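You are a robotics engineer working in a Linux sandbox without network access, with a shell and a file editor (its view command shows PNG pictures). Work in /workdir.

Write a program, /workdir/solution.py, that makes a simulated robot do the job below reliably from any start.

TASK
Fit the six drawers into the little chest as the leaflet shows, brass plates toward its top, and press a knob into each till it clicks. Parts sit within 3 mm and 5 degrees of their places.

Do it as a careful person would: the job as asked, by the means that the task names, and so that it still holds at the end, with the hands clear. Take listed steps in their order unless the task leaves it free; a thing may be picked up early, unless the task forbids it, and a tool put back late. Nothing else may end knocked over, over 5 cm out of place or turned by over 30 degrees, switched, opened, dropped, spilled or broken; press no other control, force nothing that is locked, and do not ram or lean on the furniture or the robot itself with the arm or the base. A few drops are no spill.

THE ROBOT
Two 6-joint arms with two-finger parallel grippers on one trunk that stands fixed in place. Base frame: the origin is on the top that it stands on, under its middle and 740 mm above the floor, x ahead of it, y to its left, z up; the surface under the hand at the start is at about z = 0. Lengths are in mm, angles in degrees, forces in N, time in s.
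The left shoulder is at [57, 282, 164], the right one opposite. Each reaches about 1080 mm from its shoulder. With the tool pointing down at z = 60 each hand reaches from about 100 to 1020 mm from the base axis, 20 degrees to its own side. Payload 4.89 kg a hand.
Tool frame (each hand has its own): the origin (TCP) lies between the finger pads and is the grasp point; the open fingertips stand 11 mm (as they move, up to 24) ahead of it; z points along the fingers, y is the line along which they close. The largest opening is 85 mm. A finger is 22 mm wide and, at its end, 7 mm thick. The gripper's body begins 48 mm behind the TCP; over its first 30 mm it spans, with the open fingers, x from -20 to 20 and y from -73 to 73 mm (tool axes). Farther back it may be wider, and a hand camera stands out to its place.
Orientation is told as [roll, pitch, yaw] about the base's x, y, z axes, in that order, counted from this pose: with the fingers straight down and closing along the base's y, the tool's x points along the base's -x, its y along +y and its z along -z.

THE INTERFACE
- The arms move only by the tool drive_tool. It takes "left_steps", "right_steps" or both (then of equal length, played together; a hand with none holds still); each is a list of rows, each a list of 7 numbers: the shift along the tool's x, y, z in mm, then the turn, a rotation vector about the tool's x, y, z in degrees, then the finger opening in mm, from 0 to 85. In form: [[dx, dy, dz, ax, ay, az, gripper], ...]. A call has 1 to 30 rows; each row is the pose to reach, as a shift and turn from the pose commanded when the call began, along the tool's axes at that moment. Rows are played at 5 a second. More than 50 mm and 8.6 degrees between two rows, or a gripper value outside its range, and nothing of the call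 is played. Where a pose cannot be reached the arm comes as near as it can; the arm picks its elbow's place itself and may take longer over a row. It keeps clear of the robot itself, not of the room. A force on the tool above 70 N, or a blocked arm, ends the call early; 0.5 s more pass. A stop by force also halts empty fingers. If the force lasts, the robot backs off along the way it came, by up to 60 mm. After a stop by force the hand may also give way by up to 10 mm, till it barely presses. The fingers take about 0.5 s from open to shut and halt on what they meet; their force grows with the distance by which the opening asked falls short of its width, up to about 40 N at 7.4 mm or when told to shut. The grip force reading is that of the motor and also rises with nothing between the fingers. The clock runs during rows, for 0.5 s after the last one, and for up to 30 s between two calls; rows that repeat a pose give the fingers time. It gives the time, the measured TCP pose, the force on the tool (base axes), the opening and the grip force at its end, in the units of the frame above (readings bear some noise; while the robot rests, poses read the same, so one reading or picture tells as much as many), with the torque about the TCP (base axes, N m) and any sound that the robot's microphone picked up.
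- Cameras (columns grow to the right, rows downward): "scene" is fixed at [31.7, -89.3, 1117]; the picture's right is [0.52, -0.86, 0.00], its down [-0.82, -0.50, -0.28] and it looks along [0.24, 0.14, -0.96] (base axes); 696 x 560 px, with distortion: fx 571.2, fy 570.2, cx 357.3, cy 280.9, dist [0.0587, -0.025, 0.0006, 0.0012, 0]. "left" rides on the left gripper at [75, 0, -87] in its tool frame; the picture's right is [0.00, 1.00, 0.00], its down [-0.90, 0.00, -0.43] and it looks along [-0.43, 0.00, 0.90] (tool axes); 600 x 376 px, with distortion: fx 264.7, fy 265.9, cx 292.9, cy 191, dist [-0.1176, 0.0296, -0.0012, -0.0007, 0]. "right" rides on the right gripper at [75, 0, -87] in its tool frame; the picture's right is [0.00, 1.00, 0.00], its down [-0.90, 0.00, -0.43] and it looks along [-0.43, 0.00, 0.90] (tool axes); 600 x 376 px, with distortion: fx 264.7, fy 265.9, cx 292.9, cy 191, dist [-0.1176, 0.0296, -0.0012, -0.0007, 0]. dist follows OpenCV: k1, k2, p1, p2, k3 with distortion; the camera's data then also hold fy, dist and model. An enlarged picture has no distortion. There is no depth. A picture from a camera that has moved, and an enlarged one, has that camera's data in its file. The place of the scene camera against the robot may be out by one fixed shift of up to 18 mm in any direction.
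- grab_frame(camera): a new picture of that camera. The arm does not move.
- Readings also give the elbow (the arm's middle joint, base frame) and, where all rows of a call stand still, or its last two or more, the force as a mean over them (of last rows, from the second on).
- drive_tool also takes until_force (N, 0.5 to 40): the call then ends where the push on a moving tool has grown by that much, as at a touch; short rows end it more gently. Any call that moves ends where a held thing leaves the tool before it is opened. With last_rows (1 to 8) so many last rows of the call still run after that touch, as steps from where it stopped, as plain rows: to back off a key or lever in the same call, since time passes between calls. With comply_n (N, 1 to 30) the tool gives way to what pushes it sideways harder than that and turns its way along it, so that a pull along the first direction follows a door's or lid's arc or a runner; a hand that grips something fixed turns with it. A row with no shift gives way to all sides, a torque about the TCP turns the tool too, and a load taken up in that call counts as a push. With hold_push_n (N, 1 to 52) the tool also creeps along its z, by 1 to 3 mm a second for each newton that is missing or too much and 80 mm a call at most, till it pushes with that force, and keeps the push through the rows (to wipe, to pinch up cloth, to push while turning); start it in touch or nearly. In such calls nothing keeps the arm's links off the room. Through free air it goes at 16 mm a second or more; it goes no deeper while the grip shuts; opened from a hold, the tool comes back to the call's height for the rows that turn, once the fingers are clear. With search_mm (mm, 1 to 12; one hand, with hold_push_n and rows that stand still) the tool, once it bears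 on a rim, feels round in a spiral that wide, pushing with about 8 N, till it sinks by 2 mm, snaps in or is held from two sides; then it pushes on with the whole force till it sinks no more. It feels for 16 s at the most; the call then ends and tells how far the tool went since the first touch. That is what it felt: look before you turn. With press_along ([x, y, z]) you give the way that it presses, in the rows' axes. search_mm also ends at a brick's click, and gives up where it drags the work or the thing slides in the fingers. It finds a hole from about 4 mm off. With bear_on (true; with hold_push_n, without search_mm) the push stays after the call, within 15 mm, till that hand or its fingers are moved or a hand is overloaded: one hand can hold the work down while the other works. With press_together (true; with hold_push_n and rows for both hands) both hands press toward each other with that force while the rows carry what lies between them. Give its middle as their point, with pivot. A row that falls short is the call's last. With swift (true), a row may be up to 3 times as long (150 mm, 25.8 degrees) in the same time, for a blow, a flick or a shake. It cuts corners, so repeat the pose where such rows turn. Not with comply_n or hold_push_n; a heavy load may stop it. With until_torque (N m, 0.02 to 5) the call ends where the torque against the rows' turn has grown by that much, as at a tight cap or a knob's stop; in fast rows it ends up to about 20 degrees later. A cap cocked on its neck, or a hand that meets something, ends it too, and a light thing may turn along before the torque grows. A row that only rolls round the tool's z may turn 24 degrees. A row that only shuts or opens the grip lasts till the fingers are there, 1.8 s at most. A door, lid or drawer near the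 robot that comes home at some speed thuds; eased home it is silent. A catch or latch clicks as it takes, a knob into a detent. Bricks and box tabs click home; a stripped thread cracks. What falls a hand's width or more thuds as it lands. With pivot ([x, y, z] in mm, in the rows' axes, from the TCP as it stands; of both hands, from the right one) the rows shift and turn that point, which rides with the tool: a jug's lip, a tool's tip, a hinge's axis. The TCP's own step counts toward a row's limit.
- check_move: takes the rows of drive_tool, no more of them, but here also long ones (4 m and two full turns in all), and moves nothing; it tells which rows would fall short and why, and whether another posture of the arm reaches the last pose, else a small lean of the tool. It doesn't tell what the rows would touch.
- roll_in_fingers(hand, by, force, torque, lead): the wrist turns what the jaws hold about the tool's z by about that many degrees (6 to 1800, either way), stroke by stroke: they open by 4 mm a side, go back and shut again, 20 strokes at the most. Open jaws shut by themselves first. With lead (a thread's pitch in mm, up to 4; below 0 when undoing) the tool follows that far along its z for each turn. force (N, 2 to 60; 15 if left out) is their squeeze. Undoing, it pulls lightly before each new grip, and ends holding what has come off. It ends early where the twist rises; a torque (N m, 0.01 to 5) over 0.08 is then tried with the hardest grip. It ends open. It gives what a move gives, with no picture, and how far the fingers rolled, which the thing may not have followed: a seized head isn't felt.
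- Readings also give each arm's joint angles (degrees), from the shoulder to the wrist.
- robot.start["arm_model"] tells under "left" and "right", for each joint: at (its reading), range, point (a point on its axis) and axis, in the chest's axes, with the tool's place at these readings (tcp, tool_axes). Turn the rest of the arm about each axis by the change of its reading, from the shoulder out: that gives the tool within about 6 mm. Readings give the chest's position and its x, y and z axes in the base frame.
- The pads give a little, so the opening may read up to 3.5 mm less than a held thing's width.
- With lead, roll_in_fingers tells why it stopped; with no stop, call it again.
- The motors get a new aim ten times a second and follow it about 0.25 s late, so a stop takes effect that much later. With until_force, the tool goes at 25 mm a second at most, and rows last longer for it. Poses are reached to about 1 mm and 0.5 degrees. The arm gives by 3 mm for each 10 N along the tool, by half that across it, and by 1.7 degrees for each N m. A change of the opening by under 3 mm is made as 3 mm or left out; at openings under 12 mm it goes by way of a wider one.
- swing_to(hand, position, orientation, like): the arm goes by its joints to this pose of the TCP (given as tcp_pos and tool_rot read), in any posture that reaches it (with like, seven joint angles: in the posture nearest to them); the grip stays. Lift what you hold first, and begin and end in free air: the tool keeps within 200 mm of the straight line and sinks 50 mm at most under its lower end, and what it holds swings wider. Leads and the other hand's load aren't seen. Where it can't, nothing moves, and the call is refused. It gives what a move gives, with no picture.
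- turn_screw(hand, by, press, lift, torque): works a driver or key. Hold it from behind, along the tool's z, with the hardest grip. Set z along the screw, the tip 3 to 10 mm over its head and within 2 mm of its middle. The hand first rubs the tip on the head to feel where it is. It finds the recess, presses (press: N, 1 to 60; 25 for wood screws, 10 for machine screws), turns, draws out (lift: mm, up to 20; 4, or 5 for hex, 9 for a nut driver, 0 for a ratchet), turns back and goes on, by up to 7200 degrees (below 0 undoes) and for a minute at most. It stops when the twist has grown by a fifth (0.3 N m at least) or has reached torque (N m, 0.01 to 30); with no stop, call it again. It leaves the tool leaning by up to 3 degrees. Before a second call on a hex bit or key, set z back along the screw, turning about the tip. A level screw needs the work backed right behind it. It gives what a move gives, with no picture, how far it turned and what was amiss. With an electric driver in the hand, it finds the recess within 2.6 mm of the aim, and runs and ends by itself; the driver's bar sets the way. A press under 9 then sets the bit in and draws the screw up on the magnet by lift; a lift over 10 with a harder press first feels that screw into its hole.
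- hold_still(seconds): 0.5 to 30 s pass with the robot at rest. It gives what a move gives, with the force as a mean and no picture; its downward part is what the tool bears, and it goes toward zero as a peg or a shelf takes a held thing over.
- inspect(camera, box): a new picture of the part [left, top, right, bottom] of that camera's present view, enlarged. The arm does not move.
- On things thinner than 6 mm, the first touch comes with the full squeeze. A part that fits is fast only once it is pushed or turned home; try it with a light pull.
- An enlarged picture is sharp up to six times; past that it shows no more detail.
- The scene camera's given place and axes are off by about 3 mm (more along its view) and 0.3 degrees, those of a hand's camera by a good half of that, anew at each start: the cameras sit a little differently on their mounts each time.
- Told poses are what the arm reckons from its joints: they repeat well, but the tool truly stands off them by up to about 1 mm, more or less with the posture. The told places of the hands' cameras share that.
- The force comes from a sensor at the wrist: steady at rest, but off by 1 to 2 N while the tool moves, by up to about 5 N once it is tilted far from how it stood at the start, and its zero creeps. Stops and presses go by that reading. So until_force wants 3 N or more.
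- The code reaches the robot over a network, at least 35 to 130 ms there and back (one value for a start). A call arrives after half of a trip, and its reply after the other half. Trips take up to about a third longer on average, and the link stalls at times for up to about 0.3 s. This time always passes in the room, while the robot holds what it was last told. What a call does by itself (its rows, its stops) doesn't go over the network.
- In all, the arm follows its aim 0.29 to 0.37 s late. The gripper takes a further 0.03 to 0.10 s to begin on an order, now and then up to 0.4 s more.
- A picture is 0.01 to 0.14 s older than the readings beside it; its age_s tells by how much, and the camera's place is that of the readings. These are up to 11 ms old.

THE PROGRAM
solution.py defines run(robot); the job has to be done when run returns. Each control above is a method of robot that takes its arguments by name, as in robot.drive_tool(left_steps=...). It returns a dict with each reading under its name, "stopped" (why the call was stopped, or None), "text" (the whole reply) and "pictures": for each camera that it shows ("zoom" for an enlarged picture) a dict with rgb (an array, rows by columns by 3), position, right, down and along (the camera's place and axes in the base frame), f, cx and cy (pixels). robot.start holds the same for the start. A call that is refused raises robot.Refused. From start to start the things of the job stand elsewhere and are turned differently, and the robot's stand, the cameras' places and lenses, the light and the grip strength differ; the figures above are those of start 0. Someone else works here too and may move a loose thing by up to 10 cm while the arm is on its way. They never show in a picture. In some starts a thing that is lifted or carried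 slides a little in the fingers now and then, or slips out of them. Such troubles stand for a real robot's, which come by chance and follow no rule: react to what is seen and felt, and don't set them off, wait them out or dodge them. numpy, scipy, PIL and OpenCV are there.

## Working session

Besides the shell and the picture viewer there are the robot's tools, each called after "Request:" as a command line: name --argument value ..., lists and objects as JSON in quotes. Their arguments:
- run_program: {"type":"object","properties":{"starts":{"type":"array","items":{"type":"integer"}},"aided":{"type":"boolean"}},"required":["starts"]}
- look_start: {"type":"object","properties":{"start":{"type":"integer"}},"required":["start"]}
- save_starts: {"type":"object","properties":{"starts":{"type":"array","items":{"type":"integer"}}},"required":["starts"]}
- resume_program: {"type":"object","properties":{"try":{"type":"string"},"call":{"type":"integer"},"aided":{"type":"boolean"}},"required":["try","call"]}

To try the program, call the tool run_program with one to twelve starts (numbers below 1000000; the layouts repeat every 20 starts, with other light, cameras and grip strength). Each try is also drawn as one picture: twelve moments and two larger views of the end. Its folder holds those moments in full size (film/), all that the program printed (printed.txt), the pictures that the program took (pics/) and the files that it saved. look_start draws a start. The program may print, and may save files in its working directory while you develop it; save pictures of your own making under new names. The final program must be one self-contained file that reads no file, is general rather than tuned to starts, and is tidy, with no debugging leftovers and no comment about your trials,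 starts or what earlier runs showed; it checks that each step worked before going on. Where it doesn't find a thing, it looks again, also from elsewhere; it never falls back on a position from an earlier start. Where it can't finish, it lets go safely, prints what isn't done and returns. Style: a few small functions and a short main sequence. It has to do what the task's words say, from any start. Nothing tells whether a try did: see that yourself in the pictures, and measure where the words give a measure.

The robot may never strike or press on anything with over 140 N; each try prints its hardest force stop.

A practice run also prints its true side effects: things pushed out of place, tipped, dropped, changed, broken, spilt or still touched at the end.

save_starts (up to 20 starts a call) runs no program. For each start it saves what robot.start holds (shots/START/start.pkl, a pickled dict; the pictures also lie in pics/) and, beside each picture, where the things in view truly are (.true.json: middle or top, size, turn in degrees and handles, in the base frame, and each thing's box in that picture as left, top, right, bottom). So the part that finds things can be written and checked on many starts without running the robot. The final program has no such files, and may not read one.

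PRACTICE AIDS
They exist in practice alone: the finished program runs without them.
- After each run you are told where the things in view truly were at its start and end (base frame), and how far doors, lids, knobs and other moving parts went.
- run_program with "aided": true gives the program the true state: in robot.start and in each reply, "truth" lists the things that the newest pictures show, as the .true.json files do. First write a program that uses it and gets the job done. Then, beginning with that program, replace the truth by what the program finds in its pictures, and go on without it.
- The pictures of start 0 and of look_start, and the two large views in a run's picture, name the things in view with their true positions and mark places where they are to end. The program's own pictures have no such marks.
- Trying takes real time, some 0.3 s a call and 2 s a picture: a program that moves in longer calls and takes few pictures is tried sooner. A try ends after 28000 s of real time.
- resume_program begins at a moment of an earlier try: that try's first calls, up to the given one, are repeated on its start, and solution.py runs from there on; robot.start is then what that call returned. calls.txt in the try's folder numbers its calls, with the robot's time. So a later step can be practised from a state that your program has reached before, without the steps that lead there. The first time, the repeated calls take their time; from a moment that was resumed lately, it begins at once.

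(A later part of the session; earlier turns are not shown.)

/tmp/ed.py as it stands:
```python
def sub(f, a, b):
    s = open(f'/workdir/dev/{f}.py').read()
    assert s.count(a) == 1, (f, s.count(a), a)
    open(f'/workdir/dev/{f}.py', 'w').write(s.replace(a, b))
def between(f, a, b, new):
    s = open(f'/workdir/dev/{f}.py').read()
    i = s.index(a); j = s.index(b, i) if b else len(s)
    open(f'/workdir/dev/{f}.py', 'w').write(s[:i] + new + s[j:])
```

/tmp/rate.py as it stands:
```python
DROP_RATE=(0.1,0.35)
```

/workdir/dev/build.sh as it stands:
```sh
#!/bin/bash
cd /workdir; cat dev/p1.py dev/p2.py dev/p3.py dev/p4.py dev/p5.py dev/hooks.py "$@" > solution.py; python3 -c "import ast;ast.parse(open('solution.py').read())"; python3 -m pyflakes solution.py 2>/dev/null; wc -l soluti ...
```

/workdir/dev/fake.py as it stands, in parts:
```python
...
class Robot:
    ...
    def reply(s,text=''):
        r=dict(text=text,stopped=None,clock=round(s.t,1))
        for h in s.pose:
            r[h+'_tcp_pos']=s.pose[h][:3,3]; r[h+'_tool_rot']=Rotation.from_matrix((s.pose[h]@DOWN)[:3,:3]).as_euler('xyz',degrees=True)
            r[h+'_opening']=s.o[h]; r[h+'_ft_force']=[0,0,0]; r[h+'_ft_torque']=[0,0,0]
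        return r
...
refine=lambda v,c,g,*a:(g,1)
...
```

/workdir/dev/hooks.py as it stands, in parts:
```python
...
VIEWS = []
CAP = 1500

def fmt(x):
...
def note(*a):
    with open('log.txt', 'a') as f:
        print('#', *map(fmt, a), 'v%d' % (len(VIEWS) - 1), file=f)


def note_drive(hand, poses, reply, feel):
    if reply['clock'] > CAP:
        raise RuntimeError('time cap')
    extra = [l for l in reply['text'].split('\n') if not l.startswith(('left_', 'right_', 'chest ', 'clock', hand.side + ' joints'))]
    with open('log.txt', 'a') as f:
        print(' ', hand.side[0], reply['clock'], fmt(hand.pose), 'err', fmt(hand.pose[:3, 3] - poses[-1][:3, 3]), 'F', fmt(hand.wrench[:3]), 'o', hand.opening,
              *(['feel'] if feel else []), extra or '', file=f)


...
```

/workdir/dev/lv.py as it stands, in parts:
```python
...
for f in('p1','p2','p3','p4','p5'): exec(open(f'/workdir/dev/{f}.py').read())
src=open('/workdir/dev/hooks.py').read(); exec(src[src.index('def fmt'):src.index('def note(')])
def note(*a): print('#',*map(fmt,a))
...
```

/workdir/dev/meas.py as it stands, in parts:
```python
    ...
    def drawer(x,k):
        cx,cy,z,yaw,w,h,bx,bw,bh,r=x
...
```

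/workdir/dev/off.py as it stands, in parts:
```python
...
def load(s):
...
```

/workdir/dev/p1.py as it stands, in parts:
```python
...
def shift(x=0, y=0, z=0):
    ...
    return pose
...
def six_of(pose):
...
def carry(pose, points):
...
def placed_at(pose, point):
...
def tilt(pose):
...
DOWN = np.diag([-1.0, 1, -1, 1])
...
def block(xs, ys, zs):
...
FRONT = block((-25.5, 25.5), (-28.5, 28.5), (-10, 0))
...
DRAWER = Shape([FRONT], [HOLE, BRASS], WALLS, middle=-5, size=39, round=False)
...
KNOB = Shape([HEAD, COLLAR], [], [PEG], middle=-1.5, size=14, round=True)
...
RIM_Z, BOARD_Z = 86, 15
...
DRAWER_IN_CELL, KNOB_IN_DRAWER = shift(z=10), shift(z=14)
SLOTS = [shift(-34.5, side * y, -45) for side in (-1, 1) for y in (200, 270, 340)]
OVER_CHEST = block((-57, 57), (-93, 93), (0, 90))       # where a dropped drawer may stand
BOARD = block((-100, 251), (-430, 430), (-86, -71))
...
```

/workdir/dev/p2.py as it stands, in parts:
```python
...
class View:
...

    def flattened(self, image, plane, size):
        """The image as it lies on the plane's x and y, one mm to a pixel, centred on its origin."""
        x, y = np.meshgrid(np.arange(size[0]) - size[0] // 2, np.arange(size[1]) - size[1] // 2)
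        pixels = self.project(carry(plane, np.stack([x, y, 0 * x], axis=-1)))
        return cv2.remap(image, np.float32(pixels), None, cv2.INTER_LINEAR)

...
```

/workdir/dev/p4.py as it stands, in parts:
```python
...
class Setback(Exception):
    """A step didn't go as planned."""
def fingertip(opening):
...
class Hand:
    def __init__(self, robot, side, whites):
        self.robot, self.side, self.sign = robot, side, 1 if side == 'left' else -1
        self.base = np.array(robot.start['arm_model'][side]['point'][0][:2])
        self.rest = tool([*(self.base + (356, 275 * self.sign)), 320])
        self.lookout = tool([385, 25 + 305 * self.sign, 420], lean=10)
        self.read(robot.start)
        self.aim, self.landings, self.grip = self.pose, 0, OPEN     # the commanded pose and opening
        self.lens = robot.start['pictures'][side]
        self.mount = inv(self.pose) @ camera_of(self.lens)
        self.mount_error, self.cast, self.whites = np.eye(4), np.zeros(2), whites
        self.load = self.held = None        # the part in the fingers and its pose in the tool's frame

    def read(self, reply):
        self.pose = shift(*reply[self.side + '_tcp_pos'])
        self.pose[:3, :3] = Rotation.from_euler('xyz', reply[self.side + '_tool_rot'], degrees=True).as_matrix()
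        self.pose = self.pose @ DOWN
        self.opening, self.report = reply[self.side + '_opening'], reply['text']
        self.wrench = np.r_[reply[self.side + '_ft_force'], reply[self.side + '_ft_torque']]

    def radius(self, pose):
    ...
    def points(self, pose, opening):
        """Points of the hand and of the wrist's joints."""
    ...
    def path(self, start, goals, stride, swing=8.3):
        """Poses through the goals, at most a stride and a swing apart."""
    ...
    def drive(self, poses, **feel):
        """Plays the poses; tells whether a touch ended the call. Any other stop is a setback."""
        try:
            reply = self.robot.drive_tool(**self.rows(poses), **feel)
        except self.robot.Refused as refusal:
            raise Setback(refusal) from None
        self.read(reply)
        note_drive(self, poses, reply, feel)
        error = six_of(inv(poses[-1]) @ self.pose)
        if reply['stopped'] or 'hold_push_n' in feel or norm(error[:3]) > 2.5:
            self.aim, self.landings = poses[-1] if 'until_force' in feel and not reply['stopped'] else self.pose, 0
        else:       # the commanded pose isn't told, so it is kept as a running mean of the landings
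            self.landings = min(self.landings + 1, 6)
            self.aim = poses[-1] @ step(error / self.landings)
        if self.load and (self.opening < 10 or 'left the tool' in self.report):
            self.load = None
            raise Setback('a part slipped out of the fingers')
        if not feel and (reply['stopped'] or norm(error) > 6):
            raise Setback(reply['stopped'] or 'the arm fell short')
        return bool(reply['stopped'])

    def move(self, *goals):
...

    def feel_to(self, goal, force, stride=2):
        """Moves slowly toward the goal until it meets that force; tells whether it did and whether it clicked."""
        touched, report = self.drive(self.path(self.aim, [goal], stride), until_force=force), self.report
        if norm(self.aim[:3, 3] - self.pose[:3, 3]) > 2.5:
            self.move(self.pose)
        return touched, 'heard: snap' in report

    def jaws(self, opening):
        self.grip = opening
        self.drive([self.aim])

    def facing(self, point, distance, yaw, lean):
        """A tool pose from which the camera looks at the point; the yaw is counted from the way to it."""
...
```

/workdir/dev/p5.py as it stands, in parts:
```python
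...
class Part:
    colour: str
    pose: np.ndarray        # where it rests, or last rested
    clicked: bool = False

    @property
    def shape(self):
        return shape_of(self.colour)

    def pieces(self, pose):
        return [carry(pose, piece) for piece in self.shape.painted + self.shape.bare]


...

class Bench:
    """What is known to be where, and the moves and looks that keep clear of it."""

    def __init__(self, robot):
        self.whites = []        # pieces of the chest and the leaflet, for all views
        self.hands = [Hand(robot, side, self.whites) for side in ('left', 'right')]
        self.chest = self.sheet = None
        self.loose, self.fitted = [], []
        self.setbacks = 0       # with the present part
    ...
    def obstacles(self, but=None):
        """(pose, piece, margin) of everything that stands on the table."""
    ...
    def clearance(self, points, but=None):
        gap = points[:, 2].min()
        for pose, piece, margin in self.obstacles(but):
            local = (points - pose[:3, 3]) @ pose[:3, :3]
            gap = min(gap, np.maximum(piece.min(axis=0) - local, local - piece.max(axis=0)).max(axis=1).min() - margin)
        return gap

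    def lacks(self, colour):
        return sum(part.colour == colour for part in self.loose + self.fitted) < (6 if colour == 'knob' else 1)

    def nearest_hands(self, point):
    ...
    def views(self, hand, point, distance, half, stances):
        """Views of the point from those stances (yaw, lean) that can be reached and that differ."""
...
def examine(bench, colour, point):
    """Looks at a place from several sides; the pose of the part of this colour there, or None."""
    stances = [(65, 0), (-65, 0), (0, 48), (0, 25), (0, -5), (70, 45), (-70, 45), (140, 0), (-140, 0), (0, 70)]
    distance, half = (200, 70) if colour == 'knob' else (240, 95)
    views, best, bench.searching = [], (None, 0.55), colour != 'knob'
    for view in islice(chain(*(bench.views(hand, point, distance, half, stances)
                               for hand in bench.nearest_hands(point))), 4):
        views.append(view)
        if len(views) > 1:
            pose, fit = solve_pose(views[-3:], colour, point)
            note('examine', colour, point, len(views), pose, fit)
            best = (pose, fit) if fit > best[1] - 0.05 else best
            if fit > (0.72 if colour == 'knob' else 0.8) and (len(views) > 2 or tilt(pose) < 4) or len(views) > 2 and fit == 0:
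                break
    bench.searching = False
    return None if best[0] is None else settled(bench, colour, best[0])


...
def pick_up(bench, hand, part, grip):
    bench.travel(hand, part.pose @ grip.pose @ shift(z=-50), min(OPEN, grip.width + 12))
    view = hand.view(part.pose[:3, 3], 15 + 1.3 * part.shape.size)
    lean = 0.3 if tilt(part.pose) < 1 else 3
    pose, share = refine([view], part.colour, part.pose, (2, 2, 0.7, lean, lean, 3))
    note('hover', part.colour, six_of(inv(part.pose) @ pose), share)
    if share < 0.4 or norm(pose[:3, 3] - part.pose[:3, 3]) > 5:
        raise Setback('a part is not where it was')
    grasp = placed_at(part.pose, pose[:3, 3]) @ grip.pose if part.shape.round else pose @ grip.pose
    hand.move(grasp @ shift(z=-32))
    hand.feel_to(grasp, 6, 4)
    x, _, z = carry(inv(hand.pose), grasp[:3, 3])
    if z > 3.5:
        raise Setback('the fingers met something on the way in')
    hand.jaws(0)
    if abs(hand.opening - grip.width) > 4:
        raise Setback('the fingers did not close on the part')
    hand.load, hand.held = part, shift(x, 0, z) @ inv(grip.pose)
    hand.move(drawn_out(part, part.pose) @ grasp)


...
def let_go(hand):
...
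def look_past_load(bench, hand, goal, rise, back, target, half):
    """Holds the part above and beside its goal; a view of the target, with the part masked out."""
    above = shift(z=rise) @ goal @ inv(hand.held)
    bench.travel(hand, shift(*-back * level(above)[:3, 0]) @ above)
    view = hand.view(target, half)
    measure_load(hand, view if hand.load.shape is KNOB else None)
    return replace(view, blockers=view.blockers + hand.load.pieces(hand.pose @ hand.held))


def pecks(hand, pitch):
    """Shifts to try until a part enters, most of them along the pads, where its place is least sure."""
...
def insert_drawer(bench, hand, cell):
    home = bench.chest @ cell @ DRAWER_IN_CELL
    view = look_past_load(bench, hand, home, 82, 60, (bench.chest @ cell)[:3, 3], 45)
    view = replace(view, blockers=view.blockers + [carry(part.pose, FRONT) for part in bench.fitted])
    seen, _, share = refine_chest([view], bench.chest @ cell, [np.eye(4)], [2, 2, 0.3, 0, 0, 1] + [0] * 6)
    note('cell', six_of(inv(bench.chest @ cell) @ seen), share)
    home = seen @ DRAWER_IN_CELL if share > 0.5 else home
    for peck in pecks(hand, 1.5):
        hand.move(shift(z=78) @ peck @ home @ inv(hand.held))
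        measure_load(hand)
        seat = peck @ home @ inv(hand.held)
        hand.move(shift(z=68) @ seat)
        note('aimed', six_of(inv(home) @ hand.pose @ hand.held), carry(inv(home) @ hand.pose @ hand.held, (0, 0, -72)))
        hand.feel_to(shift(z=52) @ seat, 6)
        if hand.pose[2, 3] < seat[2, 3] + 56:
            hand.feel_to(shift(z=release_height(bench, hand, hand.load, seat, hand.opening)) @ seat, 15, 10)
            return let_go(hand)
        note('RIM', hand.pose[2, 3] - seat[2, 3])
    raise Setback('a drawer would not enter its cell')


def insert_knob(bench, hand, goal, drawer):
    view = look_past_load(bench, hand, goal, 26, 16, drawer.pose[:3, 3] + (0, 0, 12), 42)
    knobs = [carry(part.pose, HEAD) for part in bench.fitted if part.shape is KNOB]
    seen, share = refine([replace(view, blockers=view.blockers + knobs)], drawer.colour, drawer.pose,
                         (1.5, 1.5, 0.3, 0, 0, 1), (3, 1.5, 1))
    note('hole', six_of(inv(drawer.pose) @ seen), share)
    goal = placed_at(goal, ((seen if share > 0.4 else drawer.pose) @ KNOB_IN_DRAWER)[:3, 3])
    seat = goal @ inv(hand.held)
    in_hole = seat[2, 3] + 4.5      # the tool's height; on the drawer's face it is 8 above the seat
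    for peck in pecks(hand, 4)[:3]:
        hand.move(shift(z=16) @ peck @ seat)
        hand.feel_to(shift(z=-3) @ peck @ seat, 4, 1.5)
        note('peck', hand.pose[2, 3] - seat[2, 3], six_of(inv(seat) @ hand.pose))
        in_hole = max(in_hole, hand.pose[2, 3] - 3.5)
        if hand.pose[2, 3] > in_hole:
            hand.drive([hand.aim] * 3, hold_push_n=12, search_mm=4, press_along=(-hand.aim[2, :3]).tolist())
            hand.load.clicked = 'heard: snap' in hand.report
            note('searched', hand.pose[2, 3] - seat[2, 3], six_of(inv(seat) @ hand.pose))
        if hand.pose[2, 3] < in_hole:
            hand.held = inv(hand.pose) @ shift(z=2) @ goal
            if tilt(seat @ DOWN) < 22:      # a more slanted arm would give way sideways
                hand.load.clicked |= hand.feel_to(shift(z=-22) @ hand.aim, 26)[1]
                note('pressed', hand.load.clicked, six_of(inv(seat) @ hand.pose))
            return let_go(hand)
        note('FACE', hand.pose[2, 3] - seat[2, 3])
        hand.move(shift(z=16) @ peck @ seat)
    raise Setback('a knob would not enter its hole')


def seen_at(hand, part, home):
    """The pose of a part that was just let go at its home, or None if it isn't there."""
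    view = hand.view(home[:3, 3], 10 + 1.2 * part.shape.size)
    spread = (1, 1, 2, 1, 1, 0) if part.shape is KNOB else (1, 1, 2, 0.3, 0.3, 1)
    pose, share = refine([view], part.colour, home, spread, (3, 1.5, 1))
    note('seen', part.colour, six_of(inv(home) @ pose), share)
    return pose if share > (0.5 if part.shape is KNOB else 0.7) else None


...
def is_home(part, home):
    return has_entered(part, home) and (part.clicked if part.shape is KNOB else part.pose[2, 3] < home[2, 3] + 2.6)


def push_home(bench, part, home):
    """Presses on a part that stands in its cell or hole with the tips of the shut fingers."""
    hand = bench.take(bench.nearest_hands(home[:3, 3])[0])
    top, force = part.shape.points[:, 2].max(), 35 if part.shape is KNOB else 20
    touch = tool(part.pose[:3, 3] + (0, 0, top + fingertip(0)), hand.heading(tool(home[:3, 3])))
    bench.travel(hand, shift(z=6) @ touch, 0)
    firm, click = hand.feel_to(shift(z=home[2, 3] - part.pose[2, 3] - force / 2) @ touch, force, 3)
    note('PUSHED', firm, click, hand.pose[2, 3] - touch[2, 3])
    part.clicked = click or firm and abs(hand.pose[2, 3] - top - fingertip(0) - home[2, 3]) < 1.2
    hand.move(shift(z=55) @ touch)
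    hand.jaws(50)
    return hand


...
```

```bash
cd /workdir; cat dev/ed.py; cat > /tmp/e6.py <<'E'
exec(open('/workdir/dev/ed.py').read())
P1,P2,P5=[f'/workdir/dev/p{k}.py' for k in (1,2,5)]
sub(P2,'''    def flattened(self''','''    def masking(self, pieces):
        return replace(self, blockers=self.blockers + pieces)

    def flattened(self''')
sub(P5,'''    clicked: bool = False
''','''    clicked: bool = False
    pressed: bool = False   # firmly, and down to the height of its home
''')
sub(P5,'''class Bench:''','''def gap_to(points, pose, piece):
    """How far the points keep from the box round a piece."""
    local = (points - pose[:3, 3]) @ pose[:3, :3]
    return np.maximum(piece.min(axis=0) - local, local - piece.max(axis=0)).max(axis=1).min()


class Bench:''')
between(P5,'''        gap = points[:, 2].min()''','''    def lacks(''','''        return min([points[:, 2].min()] + [gap_to(points, pose, piece) - margin for pose, piece, margin in self.obstacles(but)])

    def in_sight(self, point, camera):
        """Whether the chest leaves this point open to the camera."""
        line = np.linspace(point, camera[:3, 3], 30)[2:]
        return point[2] > RIM_Z - 10 or gap_to(line, self.chest, FULL_CHEST) > 4

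    def fitted_knobs(self):
        return [carry(part.pose, 1.1 * piece) for part in self.fitted if part.shape is KNOB for piece in KNOB.painted]

''')
sub(P1,'''OVER_CHEST =''','''FULL_CHEST = block((-57, 66), (-95, 95), (-71, 10))
OVER_CHEST =''')
between(P5,'''    views, best, bench.searching = [],''','''        if len(views) > 1:''','''    ways = (bench.views(hand, point, distance, half, [stance for stance in stances
                        if bench.in_sight(point, hand.facing(point, distance, *stance) @ hand.mount)])
            for hand in bench.nearest_hands(point))
    views, best, bench.searching = [], (None, 0.55), colour != 'knob'
    for view in islice(chain.from_iterable(ways), 4):
        views.append(view.masking(bench.fitted_knobs()))
''')
sub(P5,"return replace(view, blockers=view.blockers + hand.load.pieces(hand.pose @ hand.held))","return view.masking(hand.load.pieces(hand.pose @ hand.held))")
sub(P5,"view = replace(view, blockers=view.blockers + [carry(part.pose, FRONT) for part in bench.fitted])","view = view.masking([carry(part.pose, FRONT) for part in bench.fitted])")
between(P5,'''def insert_knob(''','''def seen_at(''','''def find_hole(hand, seat, slanted):
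    """Feels for the hole with the peg. A search may swing a knob in a slanted grip, so that gets light taps first."""
    tries = [(peck, False) for peck in pecks(hand, 0.7) if slanted] + [(peck, True) for peck in pecks(hand, 4)[:3]]
    in_hole = seat[2, 3] + 4.5      # the tool's height; on the drawer's face it is 8 above the seat
    for peck, search in tries:
        hand.move(shift(z=15) @ peck @ seat)
        hand.feel_to(shift(z=-3) @ peck @ seat, 4, 1.5)
        note('peck', hand.pose[2, 3] - seat[2, 3], six_of(inv(seat) @ hand.pose))
        in_hole = max(in_hole, hand.pose[2, 3] - 3.5)
        if search and hand.pose[2, 3] > in_hole:
            hand.drive([hand.aim] * 3, hold_push_n=12, search_mm=4, press_along=(-hand.aim[2, :3]).tolist())
            note('searched', hand.pose[2, 3] - seat[2, 3], six_of(inv(seat) @ hand.pose))
        if hand.pose[2, 3] < in_hole:
            return
        hand.move(shift(z=15) @ peck @ seat)
    raise Setback('a knob would not enter its hole')


def insert_knob(bench, hand, goal, drawer):
    view = look_past_load(bench, hand, goal, 26, 16, drawer.pose[:3, 3] + (0, 0, 12), 42).masking(bench.fitted_knobs())
    seen, share = refine([view], drawer.colour, drawer.pose, (1.5, 1.5, 0.3, 0, 0, 1), (3, 1.5, 1))
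    note('hole', six_of(inv(drawer.pose) @ seen), share)
    goal = placed_at(goal, ((seen if share > 0.4 else drawer.pose) @ KNOB_IN_DRAWER)[:3, 3])
    seat = goal @ inv(hand.held)
    slanted, clicks = tilt(seat @ DOWN) > 22, hand.clicks
    find_hole(hand, seat, slanted)
    hand.held = inv(hand.pose) @ shift(z=2) @ goal
    if not slanted:     # a slanted arm would give way sideways; that knob is pushed home from above
        hand.feel_to(shift(z=-22) @ hand.aim, 26)
        note('pressed', hand.clicks > clicks, six_of(inv(seat) @ hand.pose))
    hand.load.clicked = hand.clicks > clicks
    let_go(hand)


''')
sub(P5,"share > (0.5 if part.shape is KNOB else 0.7)","share > (0.62 if part.shape is KNOB else 0.7)")
sub(P5,"(part.clicked if part.shape is KNOB else part.pose[2, 3] < home[2, 3] + 2.6)","(part.clicked or part.pressed or\n                                        part.shape is DRAWER and part.pose[2, 3] < home[2, 3] + 2.6)")
between(P5,'''    firm, click = hand.feel_to(''','''    hand.move(shift(z=55) @ touch)''','''    clicks = hand.clicks
    firm = hand.feel_to(shift(z=home[2, 3] - part.pose[2, 3] - force / 2) @ touch, force, 3)
    note('PUSHED', firm, hand.clicks > clicks, hand.pose[2, 3] - touch[2, 3])
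    part.clicked = hand.clicks > clicks
    part.pressed = firm and abs(hand.pose[2, 3] - top - fingertip(0) - home[2, 3]) < 1.2
''')
sub(P5,"hand.load, hand.held = part, shift(x, 0, z) @ inv(grip.pose)","hand.load, hand.held, part.pressed = part, shift(x, 0, z) @ inv(grip.pose), False")
P4='/workdir/dev/p4.py'
between(P4,'''    def feel_to(''','''    def jaws(''','''    def feel_to(self, goal, force, stride=2):
        """Moves slowly toward the goal until it meets that force; tells whether it did."""
        touched = self.drive(self.path(self.aim, [goal], stride), until_force=force)
        if norm(self.aim[:3, 3] - self.pose[:3, 3]) > 2.5:
            self.move(self.pose)
        return touched

''')
sub(P4,"""        self.opening, self.report = reply[self.side + '_opening'], reply['text']
        self.wrench = np.r_[reply[self.side + '_ft_force'], reply[self.side + '_ft_torque']]
""","""        self.opening = reply[self.side + '_opening']
""")
sub(P4,"'left the tool' in self.report","'left the tool' in reply['text']")
sub(P4,"""        note_drive(self""","""        self.clicks += 'heard: snap' in reply['text']
        note_drive(self""")
sub(P4,"""        self.load = self.held = None        # the part in the fingers and its pose in the tool's frame
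""","""        self.load = self.held = None        # the part in the fingers and its pose in the tool's frame
        self.clicks = 0                     # heard so far
""")
sub('/workdir/dev/hooks.py',"fmt(hand.wrench[:3])","fmt(reply[hand.side + '_ft_force'])")
sub('/workdir/dev/hooks.py',"CAP = 1500","CAP = 2000")
E
python3 /tmp/e6.py; grep -n "report\|wrench" dev/p*.py; grep -h -o "heard: [a-z ]*" runs/01[345]*/log.txt | sort | uniq -c; dev/build.sh; python3 dev/fake.py 0 | tail -2
```

```text
def sub(f, a, b):
    s = open(f'/workdir/dev/{f}.py').read()
    assert s.count(a) == 1, (f, s.count(a), a)
    open(f'/workdir/dev/{f}.py', 'w').write(s.replace(a, b))
def between(f, a, b, new):
    s = open(f'/workdir/dev/{f}.py').read()
    i = s.index(a); j = s.index(b, i) if b else len(s)
    open(f'/workdir/dev/{f}.py', 'w').write(s[:i] + new + s[j:])
dev/p4.py:71:        self.opening, self.report = reply[self.side + '_opening'], reply['text']
dev/p4.py:72:        self.wrench = np.r_[reply[self.side + '_ft_force'], reply[self.side + '_ft_torque']]
dev/p4.py:137:        if self.load and (self.opening < 10 or 'left the tool' in self.report):
dev/p4.py:151:        touched, report = self.drive(self.path(self.aim, [goal], stride), until_force=force), self.report
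dev/p4.py:154:        return touched, 'heard: snap' in report
dev/p5.py:528:            hand.load.clicked = 'heard: snap' in hand.report
    163 heard: snap
      2 heard: thud
     12 heard: thud v
1429 solution.py
cpu 14 setbacks 0
414.69999999999976 308 67Traceback (most recent call last):
  File "/tmp/e6.py", line 3, in <module>
    sub(P2,'''    def flattened(self''','''    def masking(self, pieces):
    ~~~^^^^^^^^^^^^^^^^^^^^^^^^^^^^^^^^^^^^^^^^^^^^^^^^^^^^^^^^^^^^^^^^^^
            return replace(self, blockers=self.blockers + pieces)
            ^^^^^^^^^^^^^^^^^^^^^^^^^^^^^^^^^^^^^^^^^^^^^^^^^^^^^
    
    
        def flattened(self''')
        ^^^^^^^^^^^^^^^^^^^^^^
  File "<string>", line 2, in sub
FileNotFoundError: [Errno 2] No such file or directory: '/workdir/dev//workdir/dev/p2.py.py'
```

```bash
cd /workdir; sed -i "s#P1,P2,P5=.*#P1,P2,P5='p1','p2','p5'#; s#P4='/workdir/dev/p4.py'#P4='p4'#; s#'/workdir/dev/hooks.py'#'hooks'#" /tmp/e6.py; python3 /tmp/e6.py; grep -n "report\|wrench" dev/p*.py; dev/build.sh; python3 dev/fake.py 0 | tail -2; grep -h -o "heard: .*" runs/01[345]*/log.txt | cut -c1-60 | sort | uniq -c | sort -rn | head
```

```text
1455 solution.py
cpu 15 setbacks 0
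414.0999999999997 308 67
     27 heard: snap']
     27 heard: snap', "stopped in row 9 (left hand): the force on th
     19 heard: snap', 'stopped in row 3 (right hand): it sank and be
     13 heard: snap', "stopped in row 11 (right hand): the force on 
     13 heard: snap', "stopped in row 11 (left hand): the force on t
     12 heard: snap', "stopped in row 10 (right hand): the force on 
     12 heard: snap', "stopped in row 10 (left hand): the force on t
      9 heard: snap', 'stopped in row 3 (left hand): it sank and bea
      9 heard: snap', "stopped in row 8 (left hand): the force on th
      7 heard: snap', "stopped in row 9 (right hand): the force on t
```

```bash
cd /workdir; dev/build.sh dev/drop.py /tmp/rate.py
```

```text
1489 solution.py
```

Request:
run_program --starts '[141,142,143,149,151,153,154,155,156,158,159,161]'

```text
start 141: the program ran to its end; ended at 1923 s after 1556 calls; force stops 0; side effects: none; picture: runs/016_start141/film.png
truly, at the start (base frame, mm): small red drawer middle [458.0, -362.0, 51.0], turned 52.0 degrees; small yellow drawer middle [356.0, 532.0, 24.0], turned -9.0 degrees; small green drawer middle [354.0, -377.0, 51.0], turned -17.0 degrees; small blue drawer middle [421.0, 24.0, 51.0], turned 86.0 degrees; small purple drawer middle [469.0, 321.0, 51.0], turned 9.0 degrees; small pink drawer middle [361.0, -164.0, 51.0], turned 70.0 degrees; small wooden knob middle [265.0, 225.0, 33.0], turned -90.0 degrees; small wooden knob middle [265.0, 295.0, 33.0], turned -90.0 degrees; small wooden knob middle [265.0, 365.0, 33.0], turned -90.0 degrees; small wooden knob middle [265.0, -175.0, 33.0], turned -90.0 degrees; small wooden knob middle [265.0, -245.0, 33.0], turned -90.0 degrees;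 small wooden knob middle [265.0, -315.0, 33.0], turned -90.0 degrees; chest leaflet middle [660.0, 25.0, 133.0], turned -90.0 degrees; chest carrying board middle [375.0, 25.0, 14.0], turned -90.0 degrees; little chest middle [296.0, 25.0, 54.0], turned -90.0 degrees
truly, at the end (base frame, mm): small red drawer middle [326.0, 83.0, 60.0], turned -89.0 degrees; small yellow drawer middle [327.0, 25.0, 60.0], turned -89.0 degrees; small green drawer middle [328.0, -35.0, 60.0], turned -89.0 degrees; small blue drawer middle [274.0, 83.0, 60.0], turned -89.0 degrees; small purple drawer middle [274.0, 25.0, 60.0], turned -89.0 degrees; small pink drawer middle [274.0, -35.0, 60.0], turned -90.0 degrees; small wooden knob middle [321.0, 305.0, 23.0], turned -84.0 degrees; small wooden knob middle [301.0, 287.0, 25.0], turned -121.0 degrees; small wooden knob middle [274.0, 25.0, 102.0], turned -89.0 degrees; small wooden knob middle [327.0, 25.0, 102.0], turned -96.0 degrees; small wooden knob middle [328.0, -35.0, 102.0], turned -65.0 degrees; small wooden knob middle [274.0, -35.0, 102.0], turned -61.0 degrees
Not done: the red drawer has no knob.
Not done: the blue drawer has no knob.
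cpu 296 setbacks 7

start 142: the program ran to its end; ended at 740 s after 512 calls; force stops 0; side effects: none; picture: runs/016_start142/film.png
truly, at the start (base frame, mm): small red drawer middle [283.0, -244.0, 51.0], turned 133.0 degrees; small yellow drawer middle [417.0, 438.0, 51.0], turned -2.0 degrees; small green drawer middle [374.0, -274.0, 51.0], turned 118.0 degrees; small blue drawer middle [410.0, 293.0, 51.0], turned 96.0 degrees; small purple drawer middle [298.0, 348.0, 51.0], turned 143.0 degrees; small pink drawer middle [416.0, -128.0, 51.0], turned -157.0 degrees; small wooden knob middle [215.0, 275.0, 33.0], turned -90.0 degrees; small wooden knob middle [215.0, 345.0, 33.0], turned -90.0 degrees; small wooden knob middle [215.0, 415.0, 33.0], turned -90.0 degrees; small wooden knob middle [215.0, -125.0, 33.0], turned -90.0 degrees; small wooden knob middle [215.0, -195.0, 33.0], turned -90.0 degrees; small wooden knob middle [215.0, -265.0, 33.0], turned -90.0 degrees; chest leaflet middle [615.0, 11.0, 133.0], turned -90.0 degrees; chest carrying board middle [325.0, 75.0, 14.0], turned -90.0 degrees; little chest middle [246.0, 75.0, 54.0], turned -90.0 degrees
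truly, at the end (base frame, mm): small red drawer middle [277.0, 134.0, 60.0], turned -90.0 degrees; small yellow drawer middle [277.0, 75.0, 60.0], turned -90.0 degrees; small green drawer middle [277.0, 15.0, 60.0], turned -90.0 degrees; small blue drawer middle [224.0, 134.0, 60.0], turned -90.0 degrees; small purple drawer middle [224.0, 74.0, 60.0], turned -90.0 degrees; small pink drawer middle [224.0, 15.0, 60.0], turned -90.0 degrees; small wooden knob middle [277.0, 75.0, 102.0], turned -89.0 degrees; small wooden knob middle [277.0, 134.0, 102.0], turned -89.0 degrees; small wooden knob middle [224.0, 134.0, 102.0], turned -118.0 degrees; small wooden knob middle [224.0, 15.0, 102.0], turned -61.0 degrees; small wooden knob middle [277.0, 15.0, 102.0], turned -61.0 degrees; small wooden knob middle [224.0, 74.0, 102.0], turned -179.0 degrees
cpu 77 setbacks 3

start 143: the program ran to its end; ended at 1378 s after 963 calls; force stops 0; side effects: none; picture: runs/016_start143/film.png
truly, at the start (base frame, mm): small red drawer middle [392.0, -279.0, 51.0], turned 14.0 degrees; small yellow drawer middle [454.0, 536.0, 51.0], turned 61.0 degrees; small green drawer middle [477.0, -250.0, 51.0], turned 27.0 degrees; small blue drawer middle [472.0, 294.0, 51.0], turned 27.0 degrees; small purple drawer middle [343.0, 481.0, 51.0], turned 139.0 degrees; small pink drawer middle [462.0, 35.0, 51.0], turned 140.0 degrees; small wooden knob middle [265.0, 325.0, 33.0], turned -90.0 degrees; small wooden knob middle [265.0, 395.0, 33.0], turned -90.0 degrees; small wooden knob middle [265.0, 465.0, 33.0], turned -90.0 degrees; small wooden knob middle [265.0, -75.0, 33.0], turned -90.0 degrees; small wooden knob middle [265.0, -145.0, 33.0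], turned -90.0 degrees; small wooden knob middle [265.0, -215.0, 33.0], turned -90.0 degrees; chest leaflet middle [663.0, 120.0, 133.0], turned -91.0 degrees
truly, at the end (base frame, mm): small red drawer middle [327.0, 183.0, 60.0], turned -90.0 degrees; small yellow drawer middle [327.0, 124.0, 60.0], turned -90.0 degrees; small green drawer middle [327.0, 65.0, 60.0], turned -90.0 degrees; small blue drawer middle [274.0, 184.0, 60.0], turned -90.0 degrees; small purple drawer middle [274.0, 124.0, 60.0], turned -90.0 degrees; small pink drawer middle [274.0, 65.0, 60.0], turned -90.0 degrees; small wooden knob middle [327.0, 124.0, 102.0], turned -108.0 degrees; small wooden knob middle [274.0, 184.0, 102.0], turned -7.0 degrees; small wooden knob middle [327.0, 183.0, 102.0], turned -22.0 degrees; small wooden knob middle [327.0, 65.0, 102.0], turned -63.0 degrees; small wooden knob middle [274.0, 124.0, 102.0], turned -56.0 degrees; small wooden knob middle [274.0, 65.0, 102.0], turned -43.0 degrees; little chest middle [297.0, 124.0, 54.0], turned -90.0 degrees
cpu 200 setbacks 6

start 149: the program ran to its end; ended at 679 s after 482 calls; force stops 0; side effects: none; picture: runs/016_start149/film.png
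truly, at the start (base frame, mm): small red drawer middle [340.0, -277.0, 51.0], turned -176.0 degrees; small green drawer middle [366.0, -360.0, 51.0], turned -137.0 degrees; small blue drawer middle [472.0, -49.0, 51.0], turned -31.0 degrees; small purple drawer middle [370.0, 413.0, 51.0], turned -97.0 degrees; small pink drawer middle [475.0, -193.0, 51.0], turned -36.0 degrees; small wooden knob middle [265.0, 295.0, 33.0], turned -90.0 degrees; small wooden knob middle [265.0, 365.0, 33.0], turned -90.0 degrees; small wooden knob middle [265.0, -175.0, 33.0], turned -90.0 degrees; small wooden knob middle [265.0, -245.0, 33.0], turned -90.0 degrees; small wooden knob middle [265.0, -315.0, 33.0], turned -90.0 degrees; chest leaflet middle [660.0, 25.0, 133.0], turned -90.0 degrees; chest carrying board middle [375.0, 25.0, 14.0], turned -90.0 degrees; little chest middle [296.0, 25.0, 54.0], turned -90.0 degrees
truly, at the end (base frame, mm): small red drawer middle [325.0, 85.0, 60.0], turned -89.0 degrees; small yellow drawer middle [326.0, 25.0, 60.0], turned -89.0 degrees; small green drawer middle [327.0, -33.0, 60.0], turned -89.0 degrees; small blue drawer middle [272.0, 84.0, 60.0], turned -89.0 degrees; small purple drawer middle [274.0, 25.0, 60.0], turned -89.0 degrees; small pink drawer middle [274.0, -34.0, 60.0], turned -89.0 degrees; small wooden knob middle [326.0, 25.0, 102.0], turned -86.0 degrees; small wooden knob middle [325.0, 85.0, 102.0], turned -119.0 degrees; small wooden knob middle [272.0, 84.0, 102.0], turned -119.0 degrees; small wooden knob middle [274.0, 25.0, 102.0], turned -150.0 degrees; small wooden knob middle [274.0, -34.0, 102.0], turned -59.0 degrees; small wooden knob middle [327.0, -33.0, 102.0], turned -56.0 degrees
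cpu 61 setbacks 2

start 151: the program ran to its end; ended at 958 s after 699 calls; force stops 0; side effects: none; picture: runs/016_start151/film.png
truly, at the start (base frame, mm): small red drawer middle [374.0, -259.0, 51.0], turned -127.0 degrees; small yellow drawer middle [458.0, 336.0, 51.0], turned 10.0 degrees; small green drawer middle [403.0, -370.0, 51.0], turned -134.0 degrees; small blue drawer middle [478.0, 87.0, 51.0], turned 116.0 degrees; small purple drawer middle [374.0, 272.0, 51.0], turned 109.0 degrees; small pink drawer middle [430.0, -135.0, 51.0], turned -9.0 degrees; small wooden knob middle [265.0, 225.0, 33.0], turned -90.0 degrees; small wooden knob middle [265.0, 295.0, 33.0], turned -90.0 degrees; small wooden knob middle [265.0, 365.0, 33.0], turned -90.0 degrees; small wooden knob middle [265.0, -175.0, 33.0], turned -90.0 degrees; small wooden knob middle [265.0, -245.0, 33.0], turned -90.0 degrees; small wooden knob middle [265.0, -315.0, 33.0], turned -90.0 degrees; chest leaflet middle [660.0, 25.0, 133.0], turned -90.0 degrees; little chest middle [296.0, 25.0, 54.0], turned -90.0 degrees; chest carrying board middle [375.0, 25.0, 14.0], turned -90.0 degrees
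truly, at the end (base frame, mm): small red drawer middle [326.0, 84.0, 60.0], turned -89.0 degrees; small yellow drawer middle [327.0, 26.0, 60.0], turned -89.0 degrees; small green drawer middle [328.0, -33.0, 60.0], turned -89.0 degrees; small blue drawer middle [273.0, 84.0, 60.0], turned -89.0 degrees; small purple drawer middle [274.0, 25.0, 60.0], turned -89.0 degrees; small pink drawer middle [275.0, -34.0, 60.0], turned -89.0 degrees; small wooden knob middle [327.0, 26.0, 102.0], turned -86.0 degrees; small wooden knob middle [273.0, 84.0, 102.0], turned -120.0 degrees; small wooden knob middle [326.0, 84.0, 102.0], turned -20.0 degrees; small wooden knob middle [274.0, 25.0, 102.0], turned -62.0 degrees; small wooden knob middle [328.0, -33.0, 102.0], turned -59.0 degrees; small wooden knob middle [275.0, -34.0, 102.0], turned -59.0 degrees
cpu 120 setbacks 5

start 153: the program ran to its end; ended at 1103 s after 780 calls; force stops 0; side effects: none; picture: runs/016_start153/film.png
truly, at the start (base frame, mm): small red drawer middle [413.0, -228.0, 51.0], turned -45.0 degrees; small yellow drawer middle [308.0, 361.0, 51.0], turned -13.0 degrees; small green drawer middle [328.0, -326.0, 51.0], turned 108.0 degrees; small blue drawer middle [383.0, 248.0, 51.0], turned 178.0 degrees; small purple drawer middle [264.0, 498.0, 51.0], turned 132.0 degrees; small pink drawer middle [406.0, 152.0, 51.0], turned 130.0 degrees; small wooden knob middle [215.0, 275.0, 33.0], turned -90.0 degrees; small wooden knob middle [215.0, 345.0, 33.0], turned -90.0 degrees; small wooden knob middle [215.0, 415.0, 33.0], turned -90.0 degrees; small wooden knob middle [215.0, -125.0, 33.0], turned -90.0 degrees; small wooden knob middle [215.0, -195.0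, 33.0], turned -90.0 degrees; small wooden knob middle [215.0, -265.0, 33.0], turned -90.0 degrees; chest leaflet middle [610.0, 75.0, 133.0], turned -90.0 degrees
truly, at the end (base frame, mm): small red drawer middle [277.0, 133.0, 60.0], turned -90.0 degrees; small yellow drawer middle [278.0, 74.0, 60.0], turned -90.0 degrees; small green drawer middle [278.0, 15.0, 60.0], turned -90.0 degrees; small blue drawer middle [225.0, 133.0, 60.0], turned -90.0 degrees; small purple drawer middle [225.0, 74.0, 60.0], turned -90.0 degrees; small pink drawer middle [225.0, 15.0, 60.0], turned -90.0 degrees; small wooden knob middle [278.0, 74.0, 102.0], turned -88.0 degrees; small wooden knob middle [277.0, 133.0, 102.0], turned 65.0 degrees; small wooden knob middle [215.0, 415.0, 33.0], turned -90.0 degrees; small wooden knob middle [225.0, 74.0, 102.0], turned -149.0 degrees; small wooden knob middle [278.0, 15.0, 102.0], turned -63.0 degrees; small wooden knob middle [225.0, 15.0, 102.0], turned -147.0 degrees
Not done: the blue drawer has no knob.
cpu 103 setbacks 3

start 154: the program ran to its end; ended at 677 s after 456 calls; force stops 0; side effects: none; picture: runs/016_start154/film.png
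truly, at the start (base frame, mm): small red drawer middle [411.0, -211.0, 51.0], turned 26.0 degrees; small yellow drawer middle [446.0, 311.0, 51.0], turned 172.0 degrees; small green drawer middle [473.0, -321.0, 51.0], turned -42.0 degrees; small blue drawer middle [431.0, -76.0, 51.0], turned 39.0 degrees; small purple drawer middle [412.0, 407.0, 51.0], turned -157.0 degrees; small pink drawer middle [472.0, 159.0, 51.0], turned -126.0 degrees; small wooden knob middle [265.0, 225.0, 33.0], turned -90.0 degrees; small wooden knob middle [265.0, 295.0, 33.0], turned -90.0 degrees; small wooden knob middle [265.0, 365.0, 33.0], turned -90.0 degrees; small wooden knob middle [265.0, -175.0, 33.0], turned -90.0 degrees; small wooden knob middle [265.0, -245.0, 33.0], turned -90.0 degrees; small wooden knob middle [265.0, -315.0, 33.0], turned -90.0 degrees; chest leaflet middle [661.0, 58.0, 133.0], turned -90.0 degrees; little chest middle [296.0, 25.0, 54.0], turned -90.0 degrees; chest carrying board middle [375.0, 25.0, 14.0], turned -90.0 degrees
truly, at the end (base frame, mm): small red drawer middle [326.0, 83.0, 60.0], turned -90.0 degrees; small yellow drawer middle [326.0, 24.0, 60.0], turned -90.0 degrees; small green drawer middle [326.0, -35.0, 60.0], turned -90.0 degrees; small blue drawer middle [273.0, 83.0, 60.0], turned -90.0 degrees; small purple drawer middle [272.0, 24.0, 60.0], turned -90.0 degrees; small pink drawer middle [272.0, -35.0, 60.0], turned -90.0 degrees; small wooden knob middle [272.0, 24.0, 102.0], turned -89.0 degrees; small wooden knob middle [273.0, 83.0, 102.0], turned -120.0 degrees; small wooden knob middle [326.0, 83.0, 102.0], turned -130.0 degrees; small wooden knob middle [326.0, 24.0, 102.0], turned 140.0 degrees;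 small wooden knob middle [326.0, -35.0, 102.0], turned -60.0 degrees; small wooden knob middle [272.0, -35.0, 102.0], turned -61.0 degrees
cpu 64 setbacks 1

start 155: the program ran to its end; ended at 749 s after 505 calls; force stops 0; side effects: none; picture: runs/016_start155/film.png
truly, at the start (base frame, mm): small red drawer middle [384.0, -253.0, 51.0], turned 57.0 degrees; small yellow drawer middle [300.0, 301.0, 51.0], turned 82.0 degrees; small green drawer middle [355.0, -390.0, 51.0], turned -34.0 degrees; small blue drawer middle [383.0, 128.0, 51.0], turned 78.0 degrees; small purple drawer middle [346.0, 443.0, 51.0], turned -80.0 degrees; small pink drawer middle [368.0, -28.0, 51.0], turned -174.0 degrees; small wooden knob middle [215.0, 225.0, 33.0], turned -90.0 degrees; small wooden knob middle [215.0, 295.0, 33.0], turned -90.0 degrees; small wooden knob middle [215.0, 365.0, 33.0], turned -90.0 degrees; small wooden knob middle [215.0, -175.0, 33.0], turned -90.0 degrees; small wooden knob middle [215.0, -245.0, 33.0], turned -90.0 degrees; small wooden knob middle [215.0, -315.0, 33.0], turned -90.0 degrees; chest leaflet middle [612.0, 7.0, 133.0], turned -90.0 degrees
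truly, at the end (base frame, mm): small red drawer middle [276.0, 84.0, 60.0], turned -89.0 degrees; small yellow drawer middle [277.0, 24.0, 60.0], turned -89.0 degrees; small green drawer middle [278.0, -34.0, 60.0], turned -89.0 degrees; small blue drawer middle [223.0, 83.0, 60.0], turned -89.0 degrees; small purple drawer middle [223.0, 24.0, 60.0], turned -89.0 degrees; small pink drawer middle [224.0, -35.0, 60.0], turned -89.0 degrees; small wooden knob middle [277.0, 24.0, 102.0], turned -61.0 degrees; small wooden knob middle [276.0, 84.0, 102.0], turned -89.0 degrees; small wooden knob middle [223.0, 83.0, 102.0], turned 94.0 degrees; small wooden knob middle [223.0, 24.0, 102.0], turned -63.0 degrees; small wooden knob middle [278.0, -34.0, 102.0], turned -51.0 degrees; small wooden knob middle [224.0, -35.0, 102.0], turned -64.0 degrees
cpu 64 setbacks 2

start 156: the program ran to its end; ended at 1121 s after 761 calls; force stops 0; side effects: none; picture: runs/016_start156/film.png
truly, at the start (base frame, mm): small red drawer middle [353.0, -337.0, 51.0], turned -179.0 degrees; small yellow drawer middle [453.0, 323.0, 51.0], turned 164.0 degrees; small green drawer middle [469.0, -317.0, 51.0], turned -121.0 degrees; small blue drawer middle [404.0, -62.0, 51.0], turned 94.0 degrees; small purple drawer middle [326.0, 388.0, 51.0], turned 10.0 degrees; small pink drawer middle [464.0, -191.0, 51.0], turned -71.0 degrees; small wooden knob middle [265.0, 175.0, 33.0], turned -90.0 degrees; small wooden knob middle [265.0, 245.0, 33.0], turned -90.0 degrees; small wooden knob middle [265.0, 315.0, 33.0], turned -90.0 degrees; small wooden knob middle [265.0, -225.0, 33.0], turned -90.0 degrees; small wooden knob middle [265.0, -295.0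, 33.0], turned -90.0 degrees; small wooden knob middle [265.0, -365.0, 33.0], turned -90.0 degrees; chest leaflet middle [667.0, -10.0, 133.0], turned -90.0 degrees; little chest middle [296.0, -25.0, 54.0], turned -90.0 degrees; chest carrying board middle [375.0, -25.0, 14.0], turned -90.0 degrees
truly, at the end (base frame, mm): small red drawer middle [327.0, 34.0, 60.0], turned -90.0 degrees; small yellow drawer middle [328.0, -25.0, 60.0], turned -90.0 degrees; small green drawer middle [328.0, -84.0, 60.0], turned -90.0 degrees; small blue drawer middle [274.0, 34.0, 60.0], turned -90.0 degrees; small purple drawer middle [275.0, -25.0, 60.0], turned -90.0 degrees; small pink drawer middle [275.0, -83.0, 60.0], turned -90.0 degrees; small wooden knob middle [275.0, -25.0, 102.0], turned -72.0 degrees; small wooden knob middle [274.0, 34.0, 102.0], turned 70.0 degrees; small wooden knob middle [327.0, 34.0, 102.0], turned -120.0 degrees; small wooden knob middle [328.0, -25.0, 102.0], turned 65.0 degrees; small wooden knob middle [328.0, -84.0, 102.0], turned -59.0 degrees; small wooden knob middle [275.0, -83.0, 102.0], turned -39.0 degrees
cpu 127 setbacks 4

start 158: the program ran to its end; ended at 1019 s after 724 calls; force stops 0; side effects: none; picture: runs/016_start158/film.png
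truly, at the start (base frame, mm): small red drawer middle [296.0, -376.0, 51.0], turned 44.0 degrees; small yellow drawer middle [414.0, 326.0, 51.0], turned 177.0 degrees; small green drawer middle [417.0, -347.0, 51.0], turned 17.0 degrees; small blue drawer middle [371.0, 176.0, 51.0], turned -133.0 degrees; small purple drawer middle [295.0, 322.0, 51.0], turned -113.0 degrees; small pink drawer middle [417.0, -48.0, 51.0], turned -57.0 degrees; small wooden knob middle [215.0, 175.0, 33.0], turned -90.0 degrees; small wooden knob middle [215.0, 245.0, 33.0], turned -90.0 degrees; small wooden knob middle [215.0, 315.0, 33.0], turned -90.0 degrees; small wooden knob middle [215.0, -225.0, 33.0], turned -90.0 degrees; small wooden knob middle [215.0, -295.0, 33.0], turned -90.0 degrees; small wooden knob middle [215.0, -365.0, 33.0], turned -90.0 degrees; chest leaflet middle [610.0, -25.0, 133.0], turned -90.0 degrees; chest carrying board middle [325.0, -25.0, 14.0], turned -90.0 degrees; little chest middle [246.0, -25.0, 54.0], turned -90.0 degrees
truly, at the end (base frame, mm): small red drawer middle [276.0, 33.0, 60.0], turned -90.0 degrees; small yellow drawer middle [277.0, -25.0, 60.0], turned -90.0 degrees; small green drawer middle [277.0, -84.0, 60.0], turned -90.0 degrees; small blue drawer middle [223.0, 33.0, 60.0], turned -90.0 degrees; small purple drawer middle [224.0, -25.0, 60.0], turned -90.0 degrees; small pink drawer middle [224.0, -85.0, 60.0], turned -90.0 degrees; small wooden knob middle [224.0, -25.0, 102.0], turned 49.0 degrees; small wooden knob middle [223.0, 33.0, 102.0], turned -66.0 degrees; small wooden knob middle [276.0, 33.0, 102.0], turned -90.0 degrees; small wooden knob middle [277.0, -25.0, 102.0], turned -116.0 degrees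; small wooden knob middle [224.0, -85.0, 102.0], turned -92.0 degrees; small wooden knob middle [277.0, -84.0, 102.0], turned -90.0 degrees
cpu 110 setbacks 7

start 159: the program ran to its end; ended at 1268 s after 1016 calls; force stops 0; side effects: none; picture: runs/016_start159/film.png
truly, at the start (base frame, mm): small red drawer middle [290.0, -303.0, 51.0], turned -112.0 degrees; small green drawer middle [412.0, -214.0, 51.0], turned 125.0 degrees; small blue drawer middle [379.0, 257.0, 51.0], turned 3.0 degrees; small purple drawer middle [413.0, 399.0, 51.0], turned -176.0 degrees; small pink drawer middle [331.0, -120.0, 51.0], turned -48.0 degrees; small wooden knob middle [215.0, 275.0, 33.0], turned -90.0 degrees; small wooden knob middle [215.0, 345.0, 33.0], turned -90.0 degrees; small wooden knob middle [215.0, -125.0, 33.0], turned -90.0 degrees; small wooden knob middle [215.0, -195.0, 33.0], turned -90.0 degrees; small wooden knob middle [215.0, -265.0, 33.0], turned -90.0 degrees; chest leaflet middle [610.0, 75.0, 133.0], turned -90.0 degrees
truly, at the end (base frame, mm): small red drawer middle [276.0, 133.0, 60.0], turned -90.0 degrees; small yellow drawer middle [277.0, 74.0, 60.0], turned -90.0 degrees; small green drawer middle [277.0, 16.0, 60.0], turned -90.0 degrees; small blue drawer middle [223.0, 134.0, 60.0], turned -89.0 degrees; small purple drawer middle [223.0, 74.0, 60.0], turned -89.0 degrees; small pink drawer middle [224.0, 16.0, 60.0], turned -90.0 degrees; small wooden knob middle [223.0, 74.0, 102.0], turned -88.0 degrees; small wooden knob middle [-60.0, 239.0, 10.0], turned 162.0 degrees; small wooden knob middle [276.0, 133.0, 102.0], turned -119.0 degrees; small wooden knob middle [277.0, 74.0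, 102.0], turned -60.0 degrees; small wooden knob middle [224.0, 16.0, 102.0], turned -60.0 degrees; small wooden knob middle [277.0, 16.0, 102.0], turned -177.0 degrees
Not done: the blue drawer has no knob.
cpu 159 setbacks 3

start 161: the program ran to its end; ended at 770 s after 526 calls; force stops 0; side effects: none; picture: runs/016_start161/film.png
truly, at the start (base frame, mm): small red drawer middle [458.0, -362.0, 51.0], turned 52.0 degrees; small yellow drawer middle [356.0, 532.0, 24.0], turned -9.0 degrees; small green drawer middle [354.0, -377.0, 51.0], turned -17.0 degrees; small blue drawer middle [421.0, 24.0, 51.0], turned 86.0 degrees; small purple drawer middle [469.0, 321.0, 51.0], turned 10.0 degrees; small pink drawer middle [361.0, -164.0, 51.0], turned 70.0 degrees; small wooden knob middle [265.0, 225.0, 33.0], turned -90.0 degrees; small wooden knob middle [265.0, 295.0, 33.0], turned -90.0 degrees; small wooden knob middle [265.0, 365.0, 33.0], turned -90.0 degrees; small wooden knob middle [265.0, -175.0, 33.0], turned -90.0 degrees; small wooden knob middle [265.0, -245.0, 33.0], turned -90.0 degrees; small wooden knob middle [265.0, -315.0, 33.0], turned -90.0 degrees; chest leaflet middle [660.0, 25.0, 133.0], turned -90.0 degrees; chest carrying board middle [375.0, 25.0, 14.0], turned -90.0 degrees; little chest middle [296.0, 25.0, 54.0], turned -90.0 degrees
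truly, at the end (base frame, mm): small red drawer middle [327.0, 84.0, 60.0], turned -90.0 degrees; small yellow drawer middle [327.0, 24.0, 60.0], turned -90.0 degrees; small green drawer middle [327.0, -34.0, 60.0], turned -90.0 degrees; small blue drawer middle [274.0, 83.0, 60.0], turned -90.0 degrees; small purple drawer middle [275.0, 24.0, 60.0], turned -90.0 degrees; small pink drawer middle [274.0, -35.0, 60.0], turned -90.0 degrees; small wooden knob middle [275.0, 24.0, 102.0], turned -87.0 degrees; small wooden knob middle [327.0, 84.0, 102.0], turned -121.0 degrees; small wooden knob middle [274.0, 83.0, 102.0], turned -119.0 degrees; small wooden knob middle [327.0, -34.0, 102.0], turned -91.0 degrees; small wooden knob middle [274.0, -35.0, 102.0], turned -59.0 degrees; small wooden knob middle [327.0, 24.0, 102.0], turned -108.0 degrees
cpu 73 setbacks 2
```

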